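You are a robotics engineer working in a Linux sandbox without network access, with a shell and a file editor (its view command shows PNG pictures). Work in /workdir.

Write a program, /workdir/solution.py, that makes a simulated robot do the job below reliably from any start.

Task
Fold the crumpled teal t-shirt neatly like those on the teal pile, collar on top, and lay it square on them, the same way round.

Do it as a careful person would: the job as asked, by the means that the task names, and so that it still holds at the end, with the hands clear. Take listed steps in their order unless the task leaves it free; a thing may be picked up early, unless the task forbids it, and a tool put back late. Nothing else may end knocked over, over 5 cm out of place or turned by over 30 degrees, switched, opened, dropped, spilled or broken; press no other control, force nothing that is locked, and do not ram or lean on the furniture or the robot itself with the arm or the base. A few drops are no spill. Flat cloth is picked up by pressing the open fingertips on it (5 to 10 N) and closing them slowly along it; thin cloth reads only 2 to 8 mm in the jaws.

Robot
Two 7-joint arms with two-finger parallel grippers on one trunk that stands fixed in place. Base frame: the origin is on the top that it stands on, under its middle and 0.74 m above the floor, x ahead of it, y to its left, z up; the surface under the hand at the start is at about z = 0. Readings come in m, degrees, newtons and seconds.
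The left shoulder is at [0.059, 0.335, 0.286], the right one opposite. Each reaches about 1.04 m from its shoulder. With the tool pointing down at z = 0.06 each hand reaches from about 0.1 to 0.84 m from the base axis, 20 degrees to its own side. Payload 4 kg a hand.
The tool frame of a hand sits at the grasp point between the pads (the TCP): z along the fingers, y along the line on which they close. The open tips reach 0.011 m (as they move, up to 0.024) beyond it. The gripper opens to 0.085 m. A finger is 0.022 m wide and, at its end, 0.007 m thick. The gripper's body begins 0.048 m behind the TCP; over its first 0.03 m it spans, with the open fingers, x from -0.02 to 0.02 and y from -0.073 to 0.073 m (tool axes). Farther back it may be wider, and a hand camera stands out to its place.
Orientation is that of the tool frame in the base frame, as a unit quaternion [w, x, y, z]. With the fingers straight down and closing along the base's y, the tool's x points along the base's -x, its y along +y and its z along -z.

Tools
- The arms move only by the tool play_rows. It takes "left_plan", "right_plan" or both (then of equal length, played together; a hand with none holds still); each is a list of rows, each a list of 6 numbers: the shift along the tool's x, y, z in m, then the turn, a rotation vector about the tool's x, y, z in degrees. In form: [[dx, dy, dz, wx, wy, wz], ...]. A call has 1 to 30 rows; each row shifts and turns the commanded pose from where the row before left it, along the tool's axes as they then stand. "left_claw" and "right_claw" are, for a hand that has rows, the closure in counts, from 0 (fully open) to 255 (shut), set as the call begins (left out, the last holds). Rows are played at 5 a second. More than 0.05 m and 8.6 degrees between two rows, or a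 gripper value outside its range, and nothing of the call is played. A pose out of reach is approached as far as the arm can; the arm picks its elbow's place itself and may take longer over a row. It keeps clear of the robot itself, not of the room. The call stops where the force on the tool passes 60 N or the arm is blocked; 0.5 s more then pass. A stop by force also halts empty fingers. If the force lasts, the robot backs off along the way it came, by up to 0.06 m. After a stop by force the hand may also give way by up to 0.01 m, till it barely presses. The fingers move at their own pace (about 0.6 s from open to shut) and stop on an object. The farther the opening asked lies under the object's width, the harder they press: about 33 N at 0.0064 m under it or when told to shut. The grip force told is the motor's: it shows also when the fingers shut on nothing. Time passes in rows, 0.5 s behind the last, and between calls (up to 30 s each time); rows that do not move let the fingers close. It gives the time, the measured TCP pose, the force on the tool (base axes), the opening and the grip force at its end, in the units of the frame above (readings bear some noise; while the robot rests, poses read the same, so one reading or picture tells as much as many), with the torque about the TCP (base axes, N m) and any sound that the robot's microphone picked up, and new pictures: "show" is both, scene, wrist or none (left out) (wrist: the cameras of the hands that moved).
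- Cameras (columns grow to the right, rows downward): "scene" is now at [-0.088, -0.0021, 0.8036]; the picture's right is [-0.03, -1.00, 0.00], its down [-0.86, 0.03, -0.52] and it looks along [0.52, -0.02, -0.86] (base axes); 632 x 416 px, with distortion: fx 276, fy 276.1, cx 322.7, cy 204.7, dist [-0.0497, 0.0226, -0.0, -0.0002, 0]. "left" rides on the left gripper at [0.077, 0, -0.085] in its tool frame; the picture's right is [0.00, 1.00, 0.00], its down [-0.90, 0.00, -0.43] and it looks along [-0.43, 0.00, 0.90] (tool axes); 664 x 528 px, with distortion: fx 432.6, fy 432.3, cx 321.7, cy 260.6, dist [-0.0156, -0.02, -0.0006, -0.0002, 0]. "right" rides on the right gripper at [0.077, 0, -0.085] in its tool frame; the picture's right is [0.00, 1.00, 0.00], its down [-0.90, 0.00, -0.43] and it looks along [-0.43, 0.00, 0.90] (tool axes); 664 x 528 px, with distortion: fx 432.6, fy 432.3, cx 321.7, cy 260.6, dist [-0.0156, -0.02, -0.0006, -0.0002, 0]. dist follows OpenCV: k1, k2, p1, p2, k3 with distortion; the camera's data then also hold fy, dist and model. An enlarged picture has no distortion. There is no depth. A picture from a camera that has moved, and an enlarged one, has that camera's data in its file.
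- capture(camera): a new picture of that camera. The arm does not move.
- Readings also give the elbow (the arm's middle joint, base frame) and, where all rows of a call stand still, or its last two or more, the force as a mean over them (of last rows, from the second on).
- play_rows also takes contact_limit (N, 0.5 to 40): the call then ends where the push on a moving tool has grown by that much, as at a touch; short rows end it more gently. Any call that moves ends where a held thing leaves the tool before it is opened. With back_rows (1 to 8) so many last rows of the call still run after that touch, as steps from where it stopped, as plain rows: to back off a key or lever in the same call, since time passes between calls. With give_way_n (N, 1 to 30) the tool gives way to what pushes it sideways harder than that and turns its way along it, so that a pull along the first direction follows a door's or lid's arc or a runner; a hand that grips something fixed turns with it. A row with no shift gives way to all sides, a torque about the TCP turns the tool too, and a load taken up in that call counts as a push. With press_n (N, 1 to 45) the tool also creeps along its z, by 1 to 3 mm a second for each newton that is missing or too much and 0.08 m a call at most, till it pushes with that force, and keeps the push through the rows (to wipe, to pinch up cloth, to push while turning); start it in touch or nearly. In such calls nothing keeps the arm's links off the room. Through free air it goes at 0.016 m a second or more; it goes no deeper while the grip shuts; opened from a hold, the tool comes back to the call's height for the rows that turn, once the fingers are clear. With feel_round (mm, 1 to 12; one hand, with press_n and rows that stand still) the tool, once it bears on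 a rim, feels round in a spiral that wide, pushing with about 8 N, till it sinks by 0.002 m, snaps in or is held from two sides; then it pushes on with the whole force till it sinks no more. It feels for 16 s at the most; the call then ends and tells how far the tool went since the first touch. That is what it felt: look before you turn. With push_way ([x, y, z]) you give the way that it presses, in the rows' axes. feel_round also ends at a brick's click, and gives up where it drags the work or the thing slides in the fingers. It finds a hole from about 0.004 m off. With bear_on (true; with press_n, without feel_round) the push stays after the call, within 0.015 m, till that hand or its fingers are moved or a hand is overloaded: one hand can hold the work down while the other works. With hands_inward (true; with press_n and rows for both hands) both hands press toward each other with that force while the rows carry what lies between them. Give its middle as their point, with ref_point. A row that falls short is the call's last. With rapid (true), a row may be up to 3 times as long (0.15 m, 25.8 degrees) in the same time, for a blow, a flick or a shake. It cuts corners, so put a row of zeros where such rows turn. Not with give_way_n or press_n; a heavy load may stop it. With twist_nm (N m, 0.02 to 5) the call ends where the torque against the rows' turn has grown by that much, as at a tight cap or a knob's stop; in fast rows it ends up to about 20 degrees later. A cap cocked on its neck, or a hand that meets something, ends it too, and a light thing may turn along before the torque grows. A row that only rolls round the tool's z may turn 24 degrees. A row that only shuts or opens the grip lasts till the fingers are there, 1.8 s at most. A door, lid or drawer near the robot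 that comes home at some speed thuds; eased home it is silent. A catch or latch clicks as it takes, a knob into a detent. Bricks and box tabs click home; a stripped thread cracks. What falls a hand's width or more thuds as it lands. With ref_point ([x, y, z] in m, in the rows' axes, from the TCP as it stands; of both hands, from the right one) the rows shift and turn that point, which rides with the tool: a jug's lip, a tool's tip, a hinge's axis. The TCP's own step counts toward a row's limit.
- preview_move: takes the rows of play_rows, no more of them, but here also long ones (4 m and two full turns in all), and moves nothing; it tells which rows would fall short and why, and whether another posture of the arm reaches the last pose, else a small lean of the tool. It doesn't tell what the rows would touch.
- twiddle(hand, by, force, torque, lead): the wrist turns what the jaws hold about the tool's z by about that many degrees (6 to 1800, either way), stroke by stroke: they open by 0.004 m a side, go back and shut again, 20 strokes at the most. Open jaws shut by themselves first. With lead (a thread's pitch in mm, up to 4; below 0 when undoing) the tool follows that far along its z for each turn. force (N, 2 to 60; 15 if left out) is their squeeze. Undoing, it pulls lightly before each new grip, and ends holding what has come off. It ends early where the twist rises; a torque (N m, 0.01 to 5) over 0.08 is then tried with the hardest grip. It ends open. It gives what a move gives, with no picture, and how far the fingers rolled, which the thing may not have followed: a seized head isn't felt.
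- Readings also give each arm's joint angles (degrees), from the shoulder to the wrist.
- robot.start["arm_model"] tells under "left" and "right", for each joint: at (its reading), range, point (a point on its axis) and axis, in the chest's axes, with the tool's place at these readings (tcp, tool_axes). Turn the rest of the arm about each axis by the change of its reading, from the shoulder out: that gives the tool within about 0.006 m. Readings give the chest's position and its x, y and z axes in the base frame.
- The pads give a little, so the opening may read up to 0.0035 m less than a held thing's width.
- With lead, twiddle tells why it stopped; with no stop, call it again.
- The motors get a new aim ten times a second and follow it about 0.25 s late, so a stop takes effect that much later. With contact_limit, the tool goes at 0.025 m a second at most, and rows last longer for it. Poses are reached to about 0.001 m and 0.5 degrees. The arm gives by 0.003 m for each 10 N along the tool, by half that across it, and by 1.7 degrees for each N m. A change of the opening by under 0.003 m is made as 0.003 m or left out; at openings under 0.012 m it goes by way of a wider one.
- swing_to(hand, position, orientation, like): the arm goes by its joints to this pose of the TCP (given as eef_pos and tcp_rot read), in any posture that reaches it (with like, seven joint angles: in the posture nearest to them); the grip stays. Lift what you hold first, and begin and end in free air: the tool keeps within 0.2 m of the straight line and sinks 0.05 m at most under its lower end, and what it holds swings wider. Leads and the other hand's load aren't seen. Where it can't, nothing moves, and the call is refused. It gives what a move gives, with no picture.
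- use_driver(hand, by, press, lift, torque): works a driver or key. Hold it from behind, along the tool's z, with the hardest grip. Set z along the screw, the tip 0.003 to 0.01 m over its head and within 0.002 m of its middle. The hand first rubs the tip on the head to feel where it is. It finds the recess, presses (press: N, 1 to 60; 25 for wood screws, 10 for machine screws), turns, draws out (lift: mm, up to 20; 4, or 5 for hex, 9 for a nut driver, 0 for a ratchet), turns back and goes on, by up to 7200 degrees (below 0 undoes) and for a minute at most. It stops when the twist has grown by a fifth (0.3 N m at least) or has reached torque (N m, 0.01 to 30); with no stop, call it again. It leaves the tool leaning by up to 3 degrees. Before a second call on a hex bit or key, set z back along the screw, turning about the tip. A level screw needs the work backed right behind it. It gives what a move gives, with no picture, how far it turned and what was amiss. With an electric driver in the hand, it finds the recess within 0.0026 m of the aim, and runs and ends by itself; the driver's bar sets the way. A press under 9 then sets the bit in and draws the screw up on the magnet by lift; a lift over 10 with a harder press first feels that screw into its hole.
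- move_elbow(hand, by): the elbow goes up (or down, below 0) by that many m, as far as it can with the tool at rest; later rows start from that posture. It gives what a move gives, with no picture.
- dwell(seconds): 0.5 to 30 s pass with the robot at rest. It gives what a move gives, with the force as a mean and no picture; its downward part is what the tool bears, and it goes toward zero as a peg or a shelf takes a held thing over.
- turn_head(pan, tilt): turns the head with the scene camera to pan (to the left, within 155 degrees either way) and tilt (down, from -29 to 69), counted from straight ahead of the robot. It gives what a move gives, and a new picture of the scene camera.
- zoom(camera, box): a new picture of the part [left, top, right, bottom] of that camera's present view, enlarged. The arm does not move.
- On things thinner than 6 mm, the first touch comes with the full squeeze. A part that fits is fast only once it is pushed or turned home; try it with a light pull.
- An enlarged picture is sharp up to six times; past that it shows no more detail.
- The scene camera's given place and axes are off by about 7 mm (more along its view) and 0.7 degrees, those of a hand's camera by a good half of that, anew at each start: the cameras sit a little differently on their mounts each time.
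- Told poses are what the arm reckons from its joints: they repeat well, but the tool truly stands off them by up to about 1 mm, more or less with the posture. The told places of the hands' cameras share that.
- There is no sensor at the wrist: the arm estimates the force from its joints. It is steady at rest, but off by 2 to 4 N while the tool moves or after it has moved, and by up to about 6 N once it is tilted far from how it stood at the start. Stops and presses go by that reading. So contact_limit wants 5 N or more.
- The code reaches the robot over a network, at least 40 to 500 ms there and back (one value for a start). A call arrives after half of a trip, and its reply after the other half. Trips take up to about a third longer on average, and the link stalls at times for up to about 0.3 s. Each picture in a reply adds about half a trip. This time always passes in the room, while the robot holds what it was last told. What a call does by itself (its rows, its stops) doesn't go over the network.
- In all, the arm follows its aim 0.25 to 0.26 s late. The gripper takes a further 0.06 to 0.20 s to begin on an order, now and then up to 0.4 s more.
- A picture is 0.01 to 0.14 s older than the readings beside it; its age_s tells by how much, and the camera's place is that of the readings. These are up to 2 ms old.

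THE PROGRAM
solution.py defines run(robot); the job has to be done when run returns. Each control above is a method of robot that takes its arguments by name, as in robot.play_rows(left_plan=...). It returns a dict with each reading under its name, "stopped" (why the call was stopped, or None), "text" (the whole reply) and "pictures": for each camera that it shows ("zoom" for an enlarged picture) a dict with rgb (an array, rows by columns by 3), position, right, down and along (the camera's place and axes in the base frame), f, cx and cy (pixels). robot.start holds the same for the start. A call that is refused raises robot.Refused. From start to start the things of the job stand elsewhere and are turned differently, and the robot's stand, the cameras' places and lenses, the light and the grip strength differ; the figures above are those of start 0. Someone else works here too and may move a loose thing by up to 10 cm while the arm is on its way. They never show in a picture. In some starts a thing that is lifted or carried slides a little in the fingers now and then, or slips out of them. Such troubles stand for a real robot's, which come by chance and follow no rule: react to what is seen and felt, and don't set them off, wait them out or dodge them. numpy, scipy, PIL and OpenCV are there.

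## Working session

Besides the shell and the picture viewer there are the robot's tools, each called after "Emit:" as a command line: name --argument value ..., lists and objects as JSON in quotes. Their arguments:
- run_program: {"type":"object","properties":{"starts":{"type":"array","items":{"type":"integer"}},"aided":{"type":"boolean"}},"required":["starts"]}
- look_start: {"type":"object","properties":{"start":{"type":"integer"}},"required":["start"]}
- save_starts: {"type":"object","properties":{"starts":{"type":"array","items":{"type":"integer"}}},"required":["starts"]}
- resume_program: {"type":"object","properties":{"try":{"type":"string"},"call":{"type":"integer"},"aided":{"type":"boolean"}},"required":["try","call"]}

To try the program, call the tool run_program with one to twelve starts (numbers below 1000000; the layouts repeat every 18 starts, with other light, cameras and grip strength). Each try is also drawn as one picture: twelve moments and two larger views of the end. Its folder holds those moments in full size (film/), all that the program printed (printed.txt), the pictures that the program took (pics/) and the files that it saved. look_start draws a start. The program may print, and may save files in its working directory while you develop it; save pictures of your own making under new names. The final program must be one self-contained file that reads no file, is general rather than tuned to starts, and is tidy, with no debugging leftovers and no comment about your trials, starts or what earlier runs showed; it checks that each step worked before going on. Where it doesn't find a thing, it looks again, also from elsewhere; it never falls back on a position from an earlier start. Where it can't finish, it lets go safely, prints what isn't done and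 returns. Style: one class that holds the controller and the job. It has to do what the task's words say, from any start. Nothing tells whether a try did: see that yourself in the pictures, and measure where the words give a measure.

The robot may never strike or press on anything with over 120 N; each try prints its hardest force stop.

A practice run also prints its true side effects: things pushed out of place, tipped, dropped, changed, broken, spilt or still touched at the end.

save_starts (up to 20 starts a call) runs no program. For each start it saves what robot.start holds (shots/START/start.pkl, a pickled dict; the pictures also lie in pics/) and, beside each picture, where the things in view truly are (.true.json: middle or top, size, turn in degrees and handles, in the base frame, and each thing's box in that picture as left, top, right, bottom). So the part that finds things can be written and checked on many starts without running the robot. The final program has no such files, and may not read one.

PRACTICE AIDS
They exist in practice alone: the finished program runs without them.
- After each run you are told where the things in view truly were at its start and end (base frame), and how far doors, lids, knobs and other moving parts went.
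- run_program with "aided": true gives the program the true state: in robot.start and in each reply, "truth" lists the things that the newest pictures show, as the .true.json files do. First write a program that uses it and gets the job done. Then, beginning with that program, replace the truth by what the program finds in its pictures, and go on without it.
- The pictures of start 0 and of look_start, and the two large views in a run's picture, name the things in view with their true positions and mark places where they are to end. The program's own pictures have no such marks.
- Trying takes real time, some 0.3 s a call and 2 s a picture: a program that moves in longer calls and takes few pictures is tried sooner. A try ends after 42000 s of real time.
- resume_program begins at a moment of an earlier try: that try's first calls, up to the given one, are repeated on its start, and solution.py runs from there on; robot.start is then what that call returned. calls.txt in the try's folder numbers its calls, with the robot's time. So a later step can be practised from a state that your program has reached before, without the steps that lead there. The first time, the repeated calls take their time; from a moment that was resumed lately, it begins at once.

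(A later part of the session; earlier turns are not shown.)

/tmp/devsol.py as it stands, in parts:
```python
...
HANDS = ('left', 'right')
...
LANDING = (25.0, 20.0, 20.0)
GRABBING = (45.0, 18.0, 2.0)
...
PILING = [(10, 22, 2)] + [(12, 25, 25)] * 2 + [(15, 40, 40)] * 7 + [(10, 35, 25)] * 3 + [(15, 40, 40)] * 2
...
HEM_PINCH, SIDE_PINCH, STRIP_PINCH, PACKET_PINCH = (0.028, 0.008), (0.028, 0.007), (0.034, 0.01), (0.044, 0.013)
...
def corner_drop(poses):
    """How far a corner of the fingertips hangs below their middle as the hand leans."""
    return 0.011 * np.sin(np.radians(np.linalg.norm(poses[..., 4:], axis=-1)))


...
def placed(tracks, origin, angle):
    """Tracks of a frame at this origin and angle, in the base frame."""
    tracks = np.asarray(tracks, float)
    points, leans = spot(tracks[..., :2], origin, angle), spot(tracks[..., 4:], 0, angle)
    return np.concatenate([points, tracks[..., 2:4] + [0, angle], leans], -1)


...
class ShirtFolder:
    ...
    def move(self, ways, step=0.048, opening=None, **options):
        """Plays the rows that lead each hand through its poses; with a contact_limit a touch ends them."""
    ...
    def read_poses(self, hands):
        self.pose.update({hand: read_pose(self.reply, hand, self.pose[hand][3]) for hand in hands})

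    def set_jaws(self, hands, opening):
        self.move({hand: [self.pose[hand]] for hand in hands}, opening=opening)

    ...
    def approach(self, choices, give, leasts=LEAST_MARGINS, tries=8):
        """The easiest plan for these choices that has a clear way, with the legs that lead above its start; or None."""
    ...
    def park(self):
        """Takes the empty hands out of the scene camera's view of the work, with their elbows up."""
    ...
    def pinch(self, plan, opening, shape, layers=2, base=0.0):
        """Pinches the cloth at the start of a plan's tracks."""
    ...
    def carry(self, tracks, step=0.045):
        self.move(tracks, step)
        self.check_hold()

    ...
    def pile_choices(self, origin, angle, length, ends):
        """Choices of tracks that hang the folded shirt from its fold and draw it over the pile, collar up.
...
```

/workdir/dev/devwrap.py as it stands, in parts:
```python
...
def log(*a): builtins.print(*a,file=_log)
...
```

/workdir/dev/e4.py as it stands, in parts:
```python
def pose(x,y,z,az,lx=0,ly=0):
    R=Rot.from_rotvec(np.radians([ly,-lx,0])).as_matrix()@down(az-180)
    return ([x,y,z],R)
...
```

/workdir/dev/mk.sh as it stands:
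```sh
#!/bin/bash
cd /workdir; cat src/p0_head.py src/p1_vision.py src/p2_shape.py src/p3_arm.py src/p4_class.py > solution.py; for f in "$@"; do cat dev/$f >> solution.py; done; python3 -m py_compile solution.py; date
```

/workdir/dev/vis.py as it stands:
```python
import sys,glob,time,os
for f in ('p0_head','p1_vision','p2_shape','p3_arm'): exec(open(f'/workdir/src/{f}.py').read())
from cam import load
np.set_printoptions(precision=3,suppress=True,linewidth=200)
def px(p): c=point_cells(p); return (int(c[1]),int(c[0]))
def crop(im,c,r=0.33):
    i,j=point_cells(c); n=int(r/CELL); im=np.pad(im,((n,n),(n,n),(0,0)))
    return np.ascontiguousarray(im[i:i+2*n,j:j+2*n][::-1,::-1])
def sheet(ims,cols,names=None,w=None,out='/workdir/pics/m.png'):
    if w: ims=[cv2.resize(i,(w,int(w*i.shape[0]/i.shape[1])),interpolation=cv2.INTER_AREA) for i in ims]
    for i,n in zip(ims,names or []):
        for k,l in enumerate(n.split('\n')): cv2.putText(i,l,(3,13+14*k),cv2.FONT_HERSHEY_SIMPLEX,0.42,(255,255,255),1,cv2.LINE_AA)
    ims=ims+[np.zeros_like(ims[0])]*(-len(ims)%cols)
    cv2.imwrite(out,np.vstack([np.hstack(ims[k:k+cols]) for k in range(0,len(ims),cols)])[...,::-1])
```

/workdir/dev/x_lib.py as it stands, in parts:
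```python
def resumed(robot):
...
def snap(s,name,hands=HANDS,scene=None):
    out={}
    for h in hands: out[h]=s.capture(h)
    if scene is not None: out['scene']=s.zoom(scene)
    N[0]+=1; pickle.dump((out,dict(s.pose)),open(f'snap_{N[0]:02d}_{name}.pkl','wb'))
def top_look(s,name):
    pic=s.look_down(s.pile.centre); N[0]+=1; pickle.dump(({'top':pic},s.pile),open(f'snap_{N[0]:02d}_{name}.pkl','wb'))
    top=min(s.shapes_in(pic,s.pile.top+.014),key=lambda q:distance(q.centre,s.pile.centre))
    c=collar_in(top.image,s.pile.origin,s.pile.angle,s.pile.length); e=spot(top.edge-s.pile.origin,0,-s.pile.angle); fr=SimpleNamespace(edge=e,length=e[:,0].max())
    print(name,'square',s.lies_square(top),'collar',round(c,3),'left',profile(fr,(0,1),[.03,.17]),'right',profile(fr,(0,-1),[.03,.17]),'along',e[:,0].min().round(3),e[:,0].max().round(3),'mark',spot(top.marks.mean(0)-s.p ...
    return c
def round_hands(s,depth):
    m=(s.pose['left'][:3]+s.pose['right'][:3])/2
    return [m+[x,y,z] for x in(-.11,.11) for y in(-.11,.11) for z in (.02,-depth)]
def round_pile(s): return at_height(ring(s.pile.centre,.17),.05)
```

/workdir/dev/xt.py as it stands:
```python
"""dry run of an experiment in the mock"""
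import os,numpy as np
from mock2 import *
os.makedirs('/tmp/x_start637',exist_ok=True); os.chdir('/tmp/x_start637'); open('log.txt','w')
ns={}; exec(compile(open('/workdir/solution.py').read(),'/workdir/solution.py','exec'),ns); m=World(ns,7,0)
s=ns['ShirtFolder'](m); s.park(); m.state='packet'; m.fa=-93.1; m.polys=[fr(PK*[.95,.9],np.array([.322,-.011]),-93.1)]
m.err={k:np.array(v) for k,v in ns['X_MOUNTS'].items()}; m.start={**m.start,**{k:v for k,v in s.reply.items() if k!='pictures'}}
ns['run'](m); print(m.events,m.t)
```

View /workdir/pics/m.png

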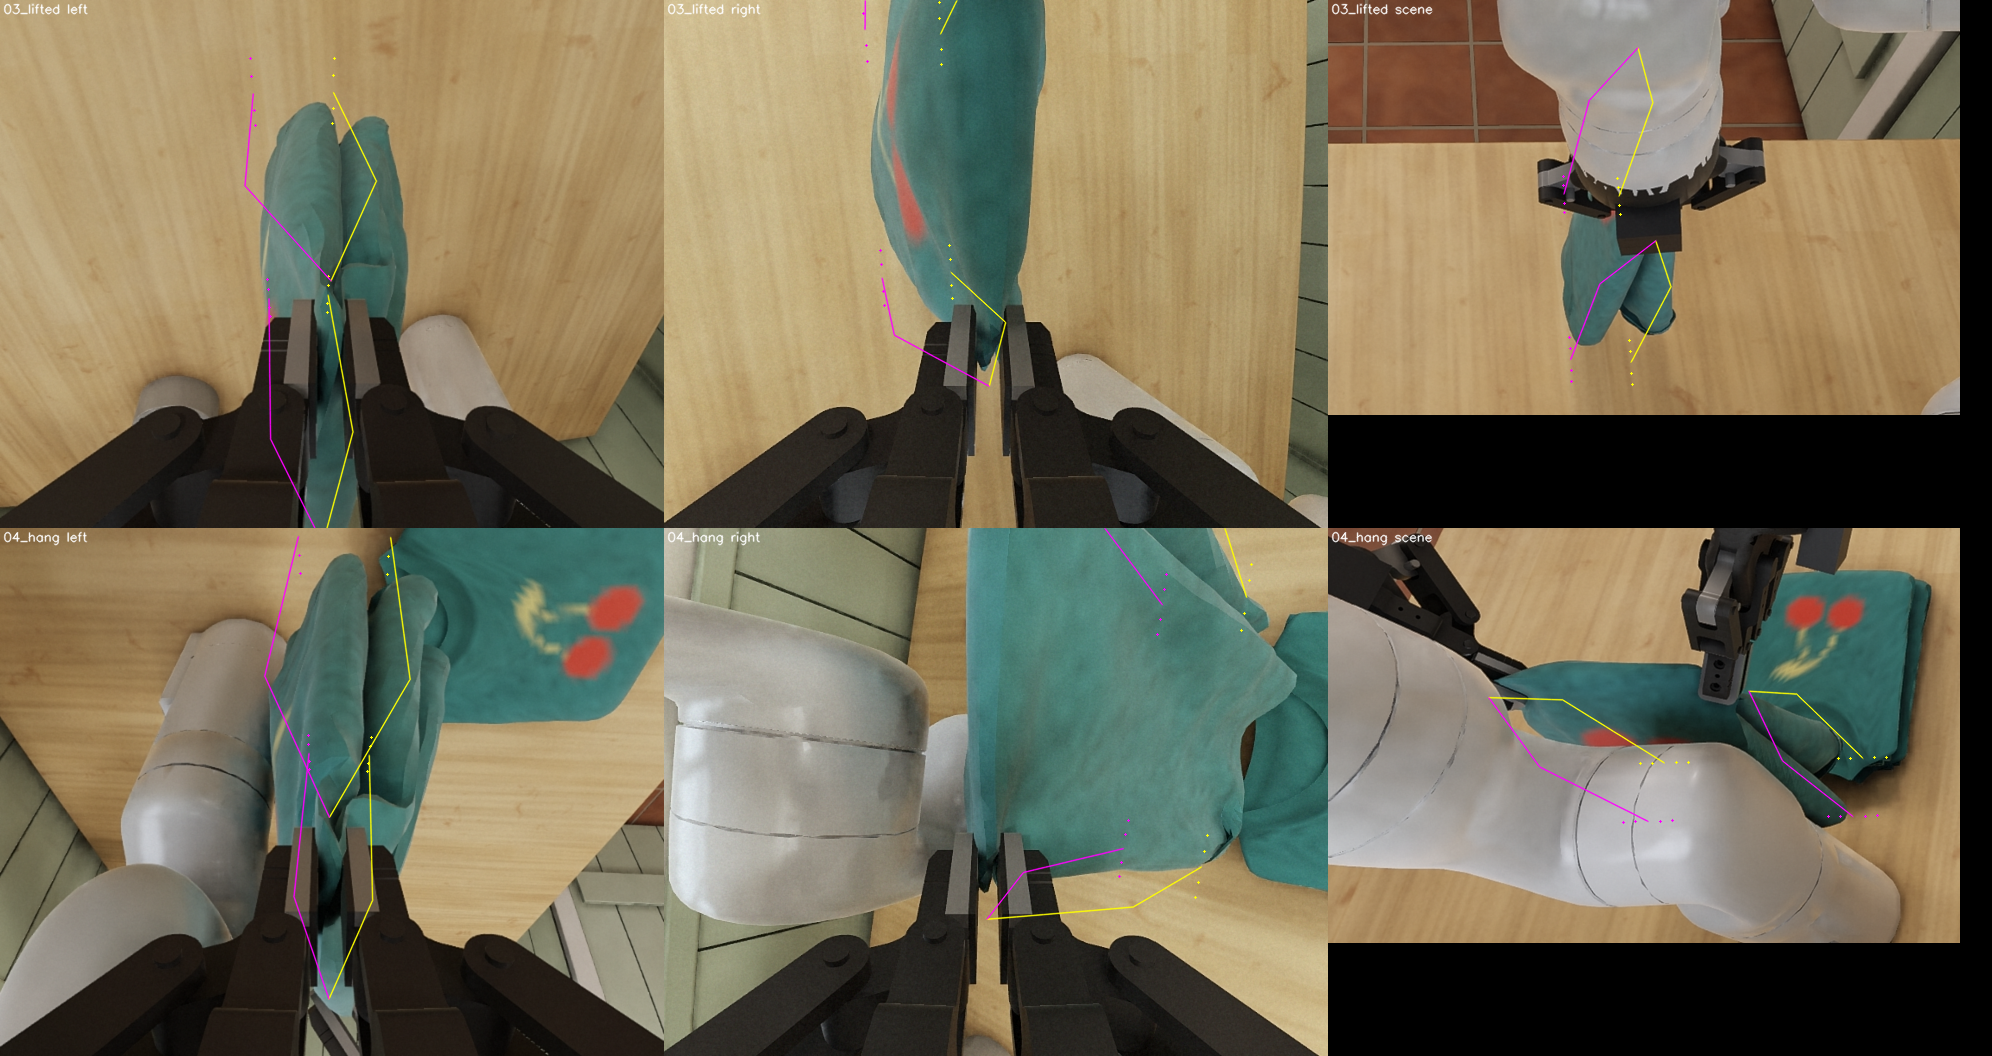

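```bash
cd /workdir/dev; cat >> x_lib.py <<'EOF'
def to_hang(s,choices=None,opening=None):
    origin,angle,length=np.array([.322,-.011]),-93.1,.210
    plan=s.approach(choices or s.pile_choices(origin,angle,length,[0.001,0.001]),PILING,tries=24)
    s.pinch(plan,opening or PACKET_PINCH[0],None,8)
    s.carry({h:t[1:4] for h,t in plan.tracks.items()},0.035)
    s.carry({h:t[4:8] for h,t in plan.tracks.items()},0.03)
    return plan
def touch_down(s,track,opening,give):
    plan=s.approach([({h:placed(track,s.pile.origin,s.pile.angle)},0) for h in HANDS],give)
    for leg in plan.legs: s.move(leg,opening=opening)
    (h,t),=plan.tracks.items()
    s.move({h:[t[0]+[0,0,.02,0,0,0]]})
    s.move({h:[t[0]-[0,0,.015,0,0,0]]},0.004,contact_limit=5); s.read_poses([h])
    log('   touched',s.pose[h],t[0])
    t=t.copy(); t[:,2]+=s.pose[h][2]-t[0,2]
    return h,t
def stroke(s,along,across,shift,name,rise=.001):
    z=s.pile.top+.016
    h,t=touch_down(s,[[along,across,z,0,0,0],[along,across,z+rise,0,0,0],[along,across+shift,z+rise,0,0,0],[along,across+shift,z+.06,0,0,0]],0.0,[LANDING]*4)
    s.move({h:t[1:]},0.012); return top_look(s,name)
def tug(s,along,across,shift,name,opening=.024,lift=.012,out=.004):
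    z=s.pile.top+.016
    h,t=touch_down(s,[[along,across,z,0,0,0],[along,across,z+lift,0,0,0],[along+out,across+shift,z+lift,0,0,0],[along+out,across+shift,z+.005,0,0,0],[along+out,across+shift+.025*np.sign(shift),z+.005,0,0,0],[along+out,across+shift+.025*np.sign(shift),z+.06,0,0,0]],opening,[GRABBING]*6)
    s.set_jaws([h],0); snap(s,name+'shut',[h]); s.move({h:t[1:4]},0.015); snap(s,name+'moved',[h]); s.set_jaws([h],.018); s.move({h:t[4:]},0.02); return top_look(s,name)
EOF
cat > x1.py <<'EOF'
def run(robot):
    R,s=resumed(robot); plan=to_hang(s)
    T={h:t[8:]+np.outer(corner_drop(t[8:]),[0,0,1,0,0,0]) for h,t in plan.tracks.items()}
    for k in range(3):
        s.carry({h:t[k:k+1] for h,t in T.items()},0.025); snap(s,f'lay{k}',scene=round_pile(s)[::3].tolist()+round_hands(s,.05))
    s.carry({h:t[3:-2] for h,t in T.items()},0.025)
    s.set_jaws(T,0.022); s.holding.clear(); s.move({h:t[-2:] for h,t in T.items()},0.02)
    s.park(); c=top_look(s,'end')
    c=stroke(s,.16,.03,.025,'stroke')
    side=-1 if c>-.008 else 1
    c=tug(s,.15,c*.6+side*.04,side*.022,'tug')
    s.park()
EOF
./mk.sh devwrap.py x_state.py x_lib.py x1.py; python3 xt.py; cut -c1-200 /tmp/x_start637/log.txt | grep -v 'capture\|zoom' | tail -22
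```

```text
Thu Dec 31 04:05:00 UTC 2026
end square True collar -0.0 left [0.095 0.095] right [0.096 0.096] along 0.002 0.236 mark [ 0.014 -0.   ]
   pinch depth left 0 done
stroke square True collar -0.0 left [0.095 0.095] right [0.096 0.096] along 0.002 0.236 mark [ 0.014 -0.   ]
   pinch depth left 0 done
tug square True collar -0.0 left [0.095 0.095] right [0.096 0.096] along 0.002 0.236 mark [ 0.014 -0.   ]
[('put', [-0.008, -0.001], 0, 'cloth', 0.025, ([-3, -4, 0], [91, -15, -6]), ([-3, 22, -1], [91, -15, 20]))] 78.40000000000042
23 swing_to {'hand': 'left', 'position': [0.37, 0.35, 0.35400000000000004], 'orientation': [-0.0, 0.6997817949517611, 0.7143566612372922, 0.0], 'like': [-4, 0, 0, 98, 0, 82, -91.18100000000007]}
24 t=41.4 w=2 n=7  l: [0.314 0.363 0.343] [135. -12.  12.] F[0. 0. 0.] o=0.0855 e[0.07 0.33 0.71] j[   2    2   -4   96   11   95 -142]
SAY end square True collar -0.0 left [0.095 0.095] right [0.096 0.096] along 0.002 0.236 mark [ 0.014 -0.   ]
26 t=46.3 w=3 n=21  l: [0.236 0.361 0.121] [ 1. -6. -0.] F[0. 0. 0.] o=0.0036 e[0.09 0.34 0.71] j[-12   4  -4 140   2  42   6]
27 t=47.4 w=3 n=2  l: [0.236 0.361 0.071] [ -2. -12.  -5.] F[0. 0. 0.] o=0.0036 e[0.18 0.37 0.69] j[-16  18  -3 139  -2  36  16]
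28 t=49.1 w=3 n=9 stopped by contact l: [0.236 0.361 0.052] [ -2. -12.  -5.] F[0. 0. 0.] o=0.0036 e[0.21 0.38 0.68] j[-16  22  -2 140  -2  30  16]
   touched [  0.236   0.361   0.052  -1.819 -12.153  -4.617] [  0.236   0.361   0.051  -1.819 -12.153  -4.617]
29 t=51.8 w=3 n=10  l: [0.236 0.336 0.112] [ 1. -9. -0.] F[0. 0. 0.] o=0.0036 e[0.11 0.34 0.7 ] j[ -5   8  -4 139   1  42   0]
30 t=56.7 w=3 n=21  l: [0.294 0.432 0.343] [-105.   -4.  -16.] F[0. 0. 0.] o=0.0855 e[0.07 0.34 0.71] j[-31   2   6  96 -10  95 142]
SAY stroke square True collar -0.0 left [0.095 0.095] right [0.096 0.096] along 0.002 0.236 mark [ 0.014 -0.   ]
32 t=61.6 w=4 n=21  l: [0.244 0.431 0.121] [ 1. -0. -0.] F[0. 0. 0.] o=0.024141176470588235 e[0.08 0.34 0.71] j[-26   3   3 140   0  37  28]
33 t=62.7 w=4 n=2  l: [0.244 0.431 0.071] [ 1. -9. -0.] F[0. 0. 0.] o=0.024141176470588235 e[0.18 0.38 0.69] j[-22  18   2 138   5  33  18]
34 t=64.4 w=4 n=9 stopped by contact l: [0.244 0.431 0.052] [ 1. -9. -0.] F[0. 0. 0.] o=0.024141176470588235 e[0.2  0.39 0.68] j[-22  21   3 139   6  28  18]
   touched [ 0.244  0.431  0.052  1.181 -8.998 -0.185] [ 0.244  0.431  0.051  1.181 -8.998 -0.185]
35 t=65.3 w=4 n=1  l: [0.244 0.431 0.052] [ 1. -9. -0.] F[0. 0. 0.] o=0.0036 e[0.2  0.39 0.68] j[-22  21   3 139   6  28  18]
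37 t=66.8 w=4 n=4  l: [0.24  0.453 0.057] [ 4. -6. -0.] F[0. 0. 0.] o=0.0036 e[0.18 0.4  0.68] j[-28  19   3 140   4  26  23]
39 t=67.7 w=4 n=1  l: [0.24  0.453 0.057] [ 4. -6. -0.] F[0. 0. 0.] o=0.01810588235294118 e[0.18 0.4  0.68] j[-28  19   3 140   4  26  23]
40 t=69.4 w=4 n=5  l: [0.239 0.478 0.112] [ 1. -0. -0.] F[0. 0. 0.] o=0.01810588235294118 e[0.1  0.37 0.7 ] j[-40   7  -1 138   0  35  39]
41 t=74.3 w=4 n=21  l: [0.294 0.432 0.343] [-105.   -4.  -16.] F[0. 0. 0.] o=0.0855 e[0.07 0.34 0.71] j[-43   2  -6  96 -10  95 142]
SAY tug square True collar -0.0 left [0.095 0.095] right [0.096 0.096] along 0.002 0.236 mark [ 0.014 -0.   ]
43 t=76.4 w=4 n=7  l: [0.37 0.35 0.33] [-100.   -0.   -0.] F[0. 0. 0.] o=0.0855 e[0.06 0.34 0.71] j[-26   0 -22  97   0  82 104]
44 swing_to {'hand': 'left', 'position': [0.37, 0.35, 0.35400000000000004], 'orientation': [0.0, -0.6427876096865395, 0.7660444431189779, -0.0], 'like': [-4, 0, 0, 98, 0, 82, 100.0]}
```

```bash
cd /workdir/dev; cat x_state.py x_lib.py x1.py; cat mk.sh; wc -l ../src/*
```

```text
X_MOUNTS={'scene': [-0.001141054342552597, -0.001955260958234732, 0.0022667323788556864, -0.004736504468878381, -0.010524680952424934, 0.005572430898830117], 'left': [-0.0023771927416791324, 0.002351408704333406, 0.006089452903180516, -0.001676111889810097, 0.0016400873374803851, -0.0014399720323467608], 'right': [-0.0007527324317830018, 0.001519542237061279, -0.0006875418284835436, -0.002246115066839263, 0.00045445772638506415, -0.0026755663847785912]}
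X_MODEL={'left': {'at': [-2.51, 19.23, -40.96, 80.99, 12.53, 84.37, 141.91], 'range': [[-175.0, 175.0], [-126.0, 126.0], [-175.0, 175.0], [2.0, 145.0], [-175.0, 175.0], [-117.0, 117.0], [-175.0, 175.0]], 'point': [[0.06, 0.33, -0.1283], [0.0598, 0.3354, 0.0], [0.1287, 0.3448, 0.1987], [0.1942, 0.3428, 0.3987], [0.3537, 0.2099, 0.3797], [0.4366, 0.1448, 0.3693], [0.4366, 0.1446, 0.2019]], 'axis': [[0.0, 0.0, -1.0], [-0.0438, 0.999, 0.0], [0.329, 0.0144, 0.9442], [0.5853, 0.7816, -0.2159], [0.7835, -0.6137, -0.0978], [0.6167, 0.7872, 0.0], [0.0003, -0.0002, -1.0]], 'slides': [False, False, False, False, False, False, False], 'tcp': [0.4366, 0.1446, 0.0598], 'tool_axes': [[-1.0, -0.0003, -0.0003], [-0.0003, 1.0, -0.0002], [0.0003, -0.0002, -1.0]]}, 'right': {'at': [-11.93, 16.47, -46.83, 83.75, 11.98, 84.84, 145.2], 'range': [[-175.0, 175.0], [-126.0, 126.0], [-175.0, 175.0], [2.0, 145.0], [-175.0, 175.0], [-117.0, 117.0], [-175.0, 175.0]], 'point': [[0.06, -0.33, -0.1283], [0.0589, -0.3353, 0.0], [0.1159, -0.3538, 0.2018], [0.1708, -0.361, 0.4048], [0.3379, -0.2374, 0.3877], [0.4245, -0.177, 0.3784], [0.4246, -0.1768, 0.2109]], 'axis': [[0.0, 0.0, 1.0], [0.2068, 0.9784, 0.0], [-0.2774, 0.0586, -0.959], [-0.5429, 0.814, 0.2068], [-0.8182, -0.5681, 0.0884], [-0.5704, 0.8214, 0.0], [-0.0013, -0.0008, 1.0]], 'slides': [False, False, False, False, False, False, False], 'tcp': [0.4248, -0.1766, 0.0689], 'tool_axes': [[-1.0, 0.0004, -0.0013], [0.0004, 1.0, 0.0008], [0.0013, 0.0008, -1.0]]}}
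def resumed(robot):
    R=Spy(robot); R.max_t=520; R.max_wall=2400; R.max_calls=150
    R.start=dict(robot.start); R.start['arm_model']=X_MODEL
    s=ShirtFolder(R); s.mounts={k:np.array(v) for k,v in X_MOUNTS.items()}
    s.table=np.ones(SHAPE); s.hub=np.array([.33,-.05]); s.expected=np.array([.321,-.113])
    s.scene=R.capture(camera='scene')['pictures']['scene']
    p=SimpleNamespace(**{k:np.array(v) for k,v in {'centre': [0.284, 0.392], 'length': 0.222, 'width': 0.181, 'angle': 181.181, 'top': 0.035, 'mark': [0.344, 0.393], 'origin': [0.395, 0.394], 'printed': 0.001}.items()})
    p.corners=spot(np.array([[1,1],[1,-1],[-1,-1],[-1,1]])*[p.length/2,p.width/2],p.centre,p.angle); s.pile=p
    s.space.pile,s.space.top=-depth_in(filled(p.corners)),p.top+.004
    log('poses',s.pose)
    return R,s
N=[0]
def snap(s,name,hands=HANDS,scene=None):
    out={}
    for h in hands: out[h]=s.capture(h)
    if scene is not None: out['scene']=s.zoom(scene)
    N[0]+=1; pickle.dump((out,dict(s.pose)),open(f'snap_{N[0]:02d}_{name}.pkl','wb'))
def top_look(s,name):
    pic=s.look_down(s.pile.centre); N[0]+=1; pickle.dump(({'top':pic},s.pile),open(f'snap_{N[0]:02d}_{name}.pkl','wb'))
    top=min(s.shapes_in(pic,s.pile.top+.014),key=lambda q:distance(q.centre,s.pile.centre))
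    c=collar_in(top.image,s.pile.origin,s.pile.angle,s.pile.length); e=spot(top.edge-s.pile.origin,0,-s.pile.angle); fr=SimpleNamespace(edge=e,length=e[:,0].max())
    print(name,'square',s.lies_square(top),'collar',round(c,3),'left',profile(fr,(0,1),[.03,.17]),'right',profile(fr,(0,-1),[.03,.17]),'along',e[:,0].min().round(3),e[:,0].max().round(3),'mark',spot(top.marks.mean(0)-s.pile.mark,0,-s.pile.angle))
    return c
def round_hands(s,depth):
    m=(s.pose['left'][:3]+s.pose['right'][:3])/2
    return [m+[x,y,z] for x in(-.11,.11) for y in(-.11,.11) for z in (.02,-depth)]
def round_pile(s): return at_height(ring(s.pile.centre,.17),.05)
def to_hang(s,choices=None,opening=None):
    origin,angle,length=np.array([.322,-.011]),-93.1,.210
    plan=s.approach(choices or s.pile_choices(origin,angle,length,[0.001,0.001]),PILING,tries=24)
    s.pinch(plan,opening or PACKET_PINCH[0],None,8)
    s.carry({h:t[1:4] for h,t in plan.tracks.items()},0.035)
    s.carry({h:t[4:8] for h,t in plan.tracks.items()},0.03)
    return plan
def touch_down(s,track,opening,give):
    plan=s.approach([({h:placed(track,s.pile.origin,s.pile.angle)},0) for h in HANDS],give)
    for leg in plan.legs: s.move(leg,opening=opening)
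    (h,t),=plan.tracks.items()
    s.move({h:[t[0]+[0,0,.02,0,0,0]]})
    s.move({h:[t[0]-[0,0,.015,0,0,0]]},0.004,contact_limit=5); s.read_poses([h])
    log('   touched',s.pose[h],t[0])
    t=t.copy(); t[:,2]+=s.pose[h][2]-t[0,2]
    return h,t
def stroke(s,along,across,shift,name,rise=.001):
    z=s.pile.top+.016
    h,t=touch_down(s,[[along,across,z,0,0,0],[along,across,z+rise,0,0,0],[along,across+shift,z+rise,0,0,0],[along,across+shift,z+.06,0,0,0]],0.0,[LANDING]*4)
    s.move({h:t[1:]},0.012); return top_look(s,name)
def tug(s,along,across,shift,name,opening=.024,lift=.012,out=.004):
    z=s.pile.top+.016
    h,t=touch_down(s,[[along,across,z,0,0,0],[along,across,z+lift,0,0,0],[along+out,across+shift,z+lift,0,0,0],[along+out,across+shift,z+.005,0,0,0],[along+out,across+shift+.025*np.sign(shift),z+.005,0,0,0],[along+out,across+shift+.025*np.sign(shift),z+.06,0,0,0]],opening,[GRABBING]*6)
    s.set_jaws([h],0); snap(s,name+'shut',[h]); s.move({h:t[1:4]},0.015); snap(s,name+'moved',[h]); s.set_jaws([h],.018); s.move({h:t[4:]},0.02); return top_look(s,name)
def run(robot):
    R,s=resumed(robot); plan=to_hang(s)
    T={h:t[8:]+np.outer(corner_drop(t[8:]),[0,0,1,0,0,0]) for h,t in plan.tracks.items()}
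    for k in range(3):
        s.carry({h:t[k:k+1] for h,t in T.items()},0.025); snap(s,f'lay{k}',scene=round_pile(s)[::3].tolist()+round_hands(s,.05))
    s.carry({h:t[3:-2] for h,t in T.items()},0.025)
    s.set_jaws(T,0.022); s.holding.clear(); s.move({h:t[-2:] for h,t in T.items()},0.02)
    s.park(); c=top_look(s,'end')
    c=stroke(s,.16,.03,.025,'stroke')
    side=-1 if c>-.008 else 1
    c=tug(s,.15,c*.6+side*.04,side*.022,'tug')
    s.park()
#!/bin/bash
cd /workdir; cat src/p0_head.py src/p1_vision.py src/p2_shape.py src/p3_arm.py src/p4_class.py > solution.py; for f in "$@"; do cat dev/$f >> solution.py; done; python3 -m py_compile solution.py; date
   76 ../src/p0_head.py
  200 ../src/p1_vision.py
  213 ../src/p2_shape.py
  322 ../src/p3_arm.py
  871 ../src/p4_class.py
 1682 total
```

Emit:
resume_program --try "013_start637" --call 115

```text
start 637: the program ran to its end; ended at 375 s after 45 calls; force stops 0; side effects: none; picture: runs/015_start637/film.png
truly, at the start (base frame, m): teal t-shirt middle [0.246, 0.003, 0.026], its own corners (two of the hem, then the upper outer ends) [[0.228, 0.009, 0.001], [0.264, -0.047, 0.001], [0.287, -0.083, 0.005], [0.177, 0.074, 0.001]], the middle of its top edge [0.251, -0.112, 0.001], 24% lying open; folded teal t-shirt middle [0.282, 0.393, 0.031], turned 91.0 degrees; folded teal t-shirt middle [0.284, 0.39, 0.01], turned 89.0 degrees
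truly, at the end (base frame, m): teal t-shirt middle [0.279, 0.404, 0.056], its own corners (two of the hem, then the upper outer ends) [[0.183, 0.34, 0.046], [0.191, 0.478, 0.054], [0.232, 0.421, 0.054], [0.255, 0.375, 0.058]], the middle of its top edge [0.172, 0.426, 0.043], 28% lying open; folded teal t-shirt middle [0.282, 0.393, 0.031], turned 91.0 degrees; folded teal t-shirt middle [0.284, 0.39, 0.01], turned 89.0 degrees
end square False collar -0.032 left [0.083 0.092] right [0.088 0.105] along -0.004 0.231 mark [ 0.01  -0.001]
stroke square True collar -0.005 left [0.082 0.096] right [0.084 0.088] along 0.002 0.234 mark [0.015 0.009]
tug square False collar -0.046 left [0.083 0.096] right [0.091 0.115] along 0.005 0.234 mark [ 0.029 -0.018]
```

```bash
cd /workdir/dev; python3 xs.py 015_start637 scene,top; cp ../pics/m.png ../pics/m1.png; python3 xs.py 015_start637 left,right; cp ../pics/m.png ../pics/m2.png; ls ../runs/015_start637; cat xs.py
```

```text
calls.txt
film
film.png
log.txt
pics
printed.txt
snap_01_lay0.pkl
snap_02_lay1.pkl
snap_03_lay2.pkl
snap_04_end.pkl
snap_05_stroke.pkl
snap_06_tugshut.pkl
snap_07_tugmoved.pkl
snap_08_tug.pkl
solution.py
import sys,glob,pickle
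from vis import *
d=f'/workdir/runs/{sys.argv[1]}_start637'; which=sys.argv[2]; ims=[];names=[]
for f in sorted(glob.glob(d+'/snap_*.pkl')):
    P,pose=pickle.load(open(f,'rb'))
    for k,p in P.items():
        if k in which.split(','):
            im=p['rgb']
            if k in HANDS: im=im[:,100:560]
            c=np.zeros((460,460,3),np.uint8); s=460/max(im.shape[:2]); im=cv2.resize(im,None,fx=s,fy=s,interpolation=cv2.INTER_CUBIC); c[:im.shape[0],:im.shape[1]]=im[:460,:460]
            ims.append(c); names.append(f.split('snap_')[1][:-4]+' '+k)
sheet(ims,4,names)Traceback (most recent call last):
  File "/workdir/dev/xs.py", line 12, in <module>
    sheet(ims,4,names)
    ~~~~~^^^^^^^^^^^^^
  File "/workdir/dev/vis.py", line 13, in sheet
    ims=ims+[np.zeros_like(ims[0])]*(-len(ims)%cols)
                           ~~~^^^
IndexError: list index out of range
Traceback (most recent call last):
  File "/workdir/dev/xs.py", line 12, in <module>
    sheet(ims,4,names)
    ~~~~~^^^^^^^^^^^^^
  File "/workdir/dev/vis.py", line 13, in sheet
    ims=ims+[np.zeros_like(ims[0])]*(-len(ims)%cols)
                           ~~~^^^
IndexError: list index out of range
```

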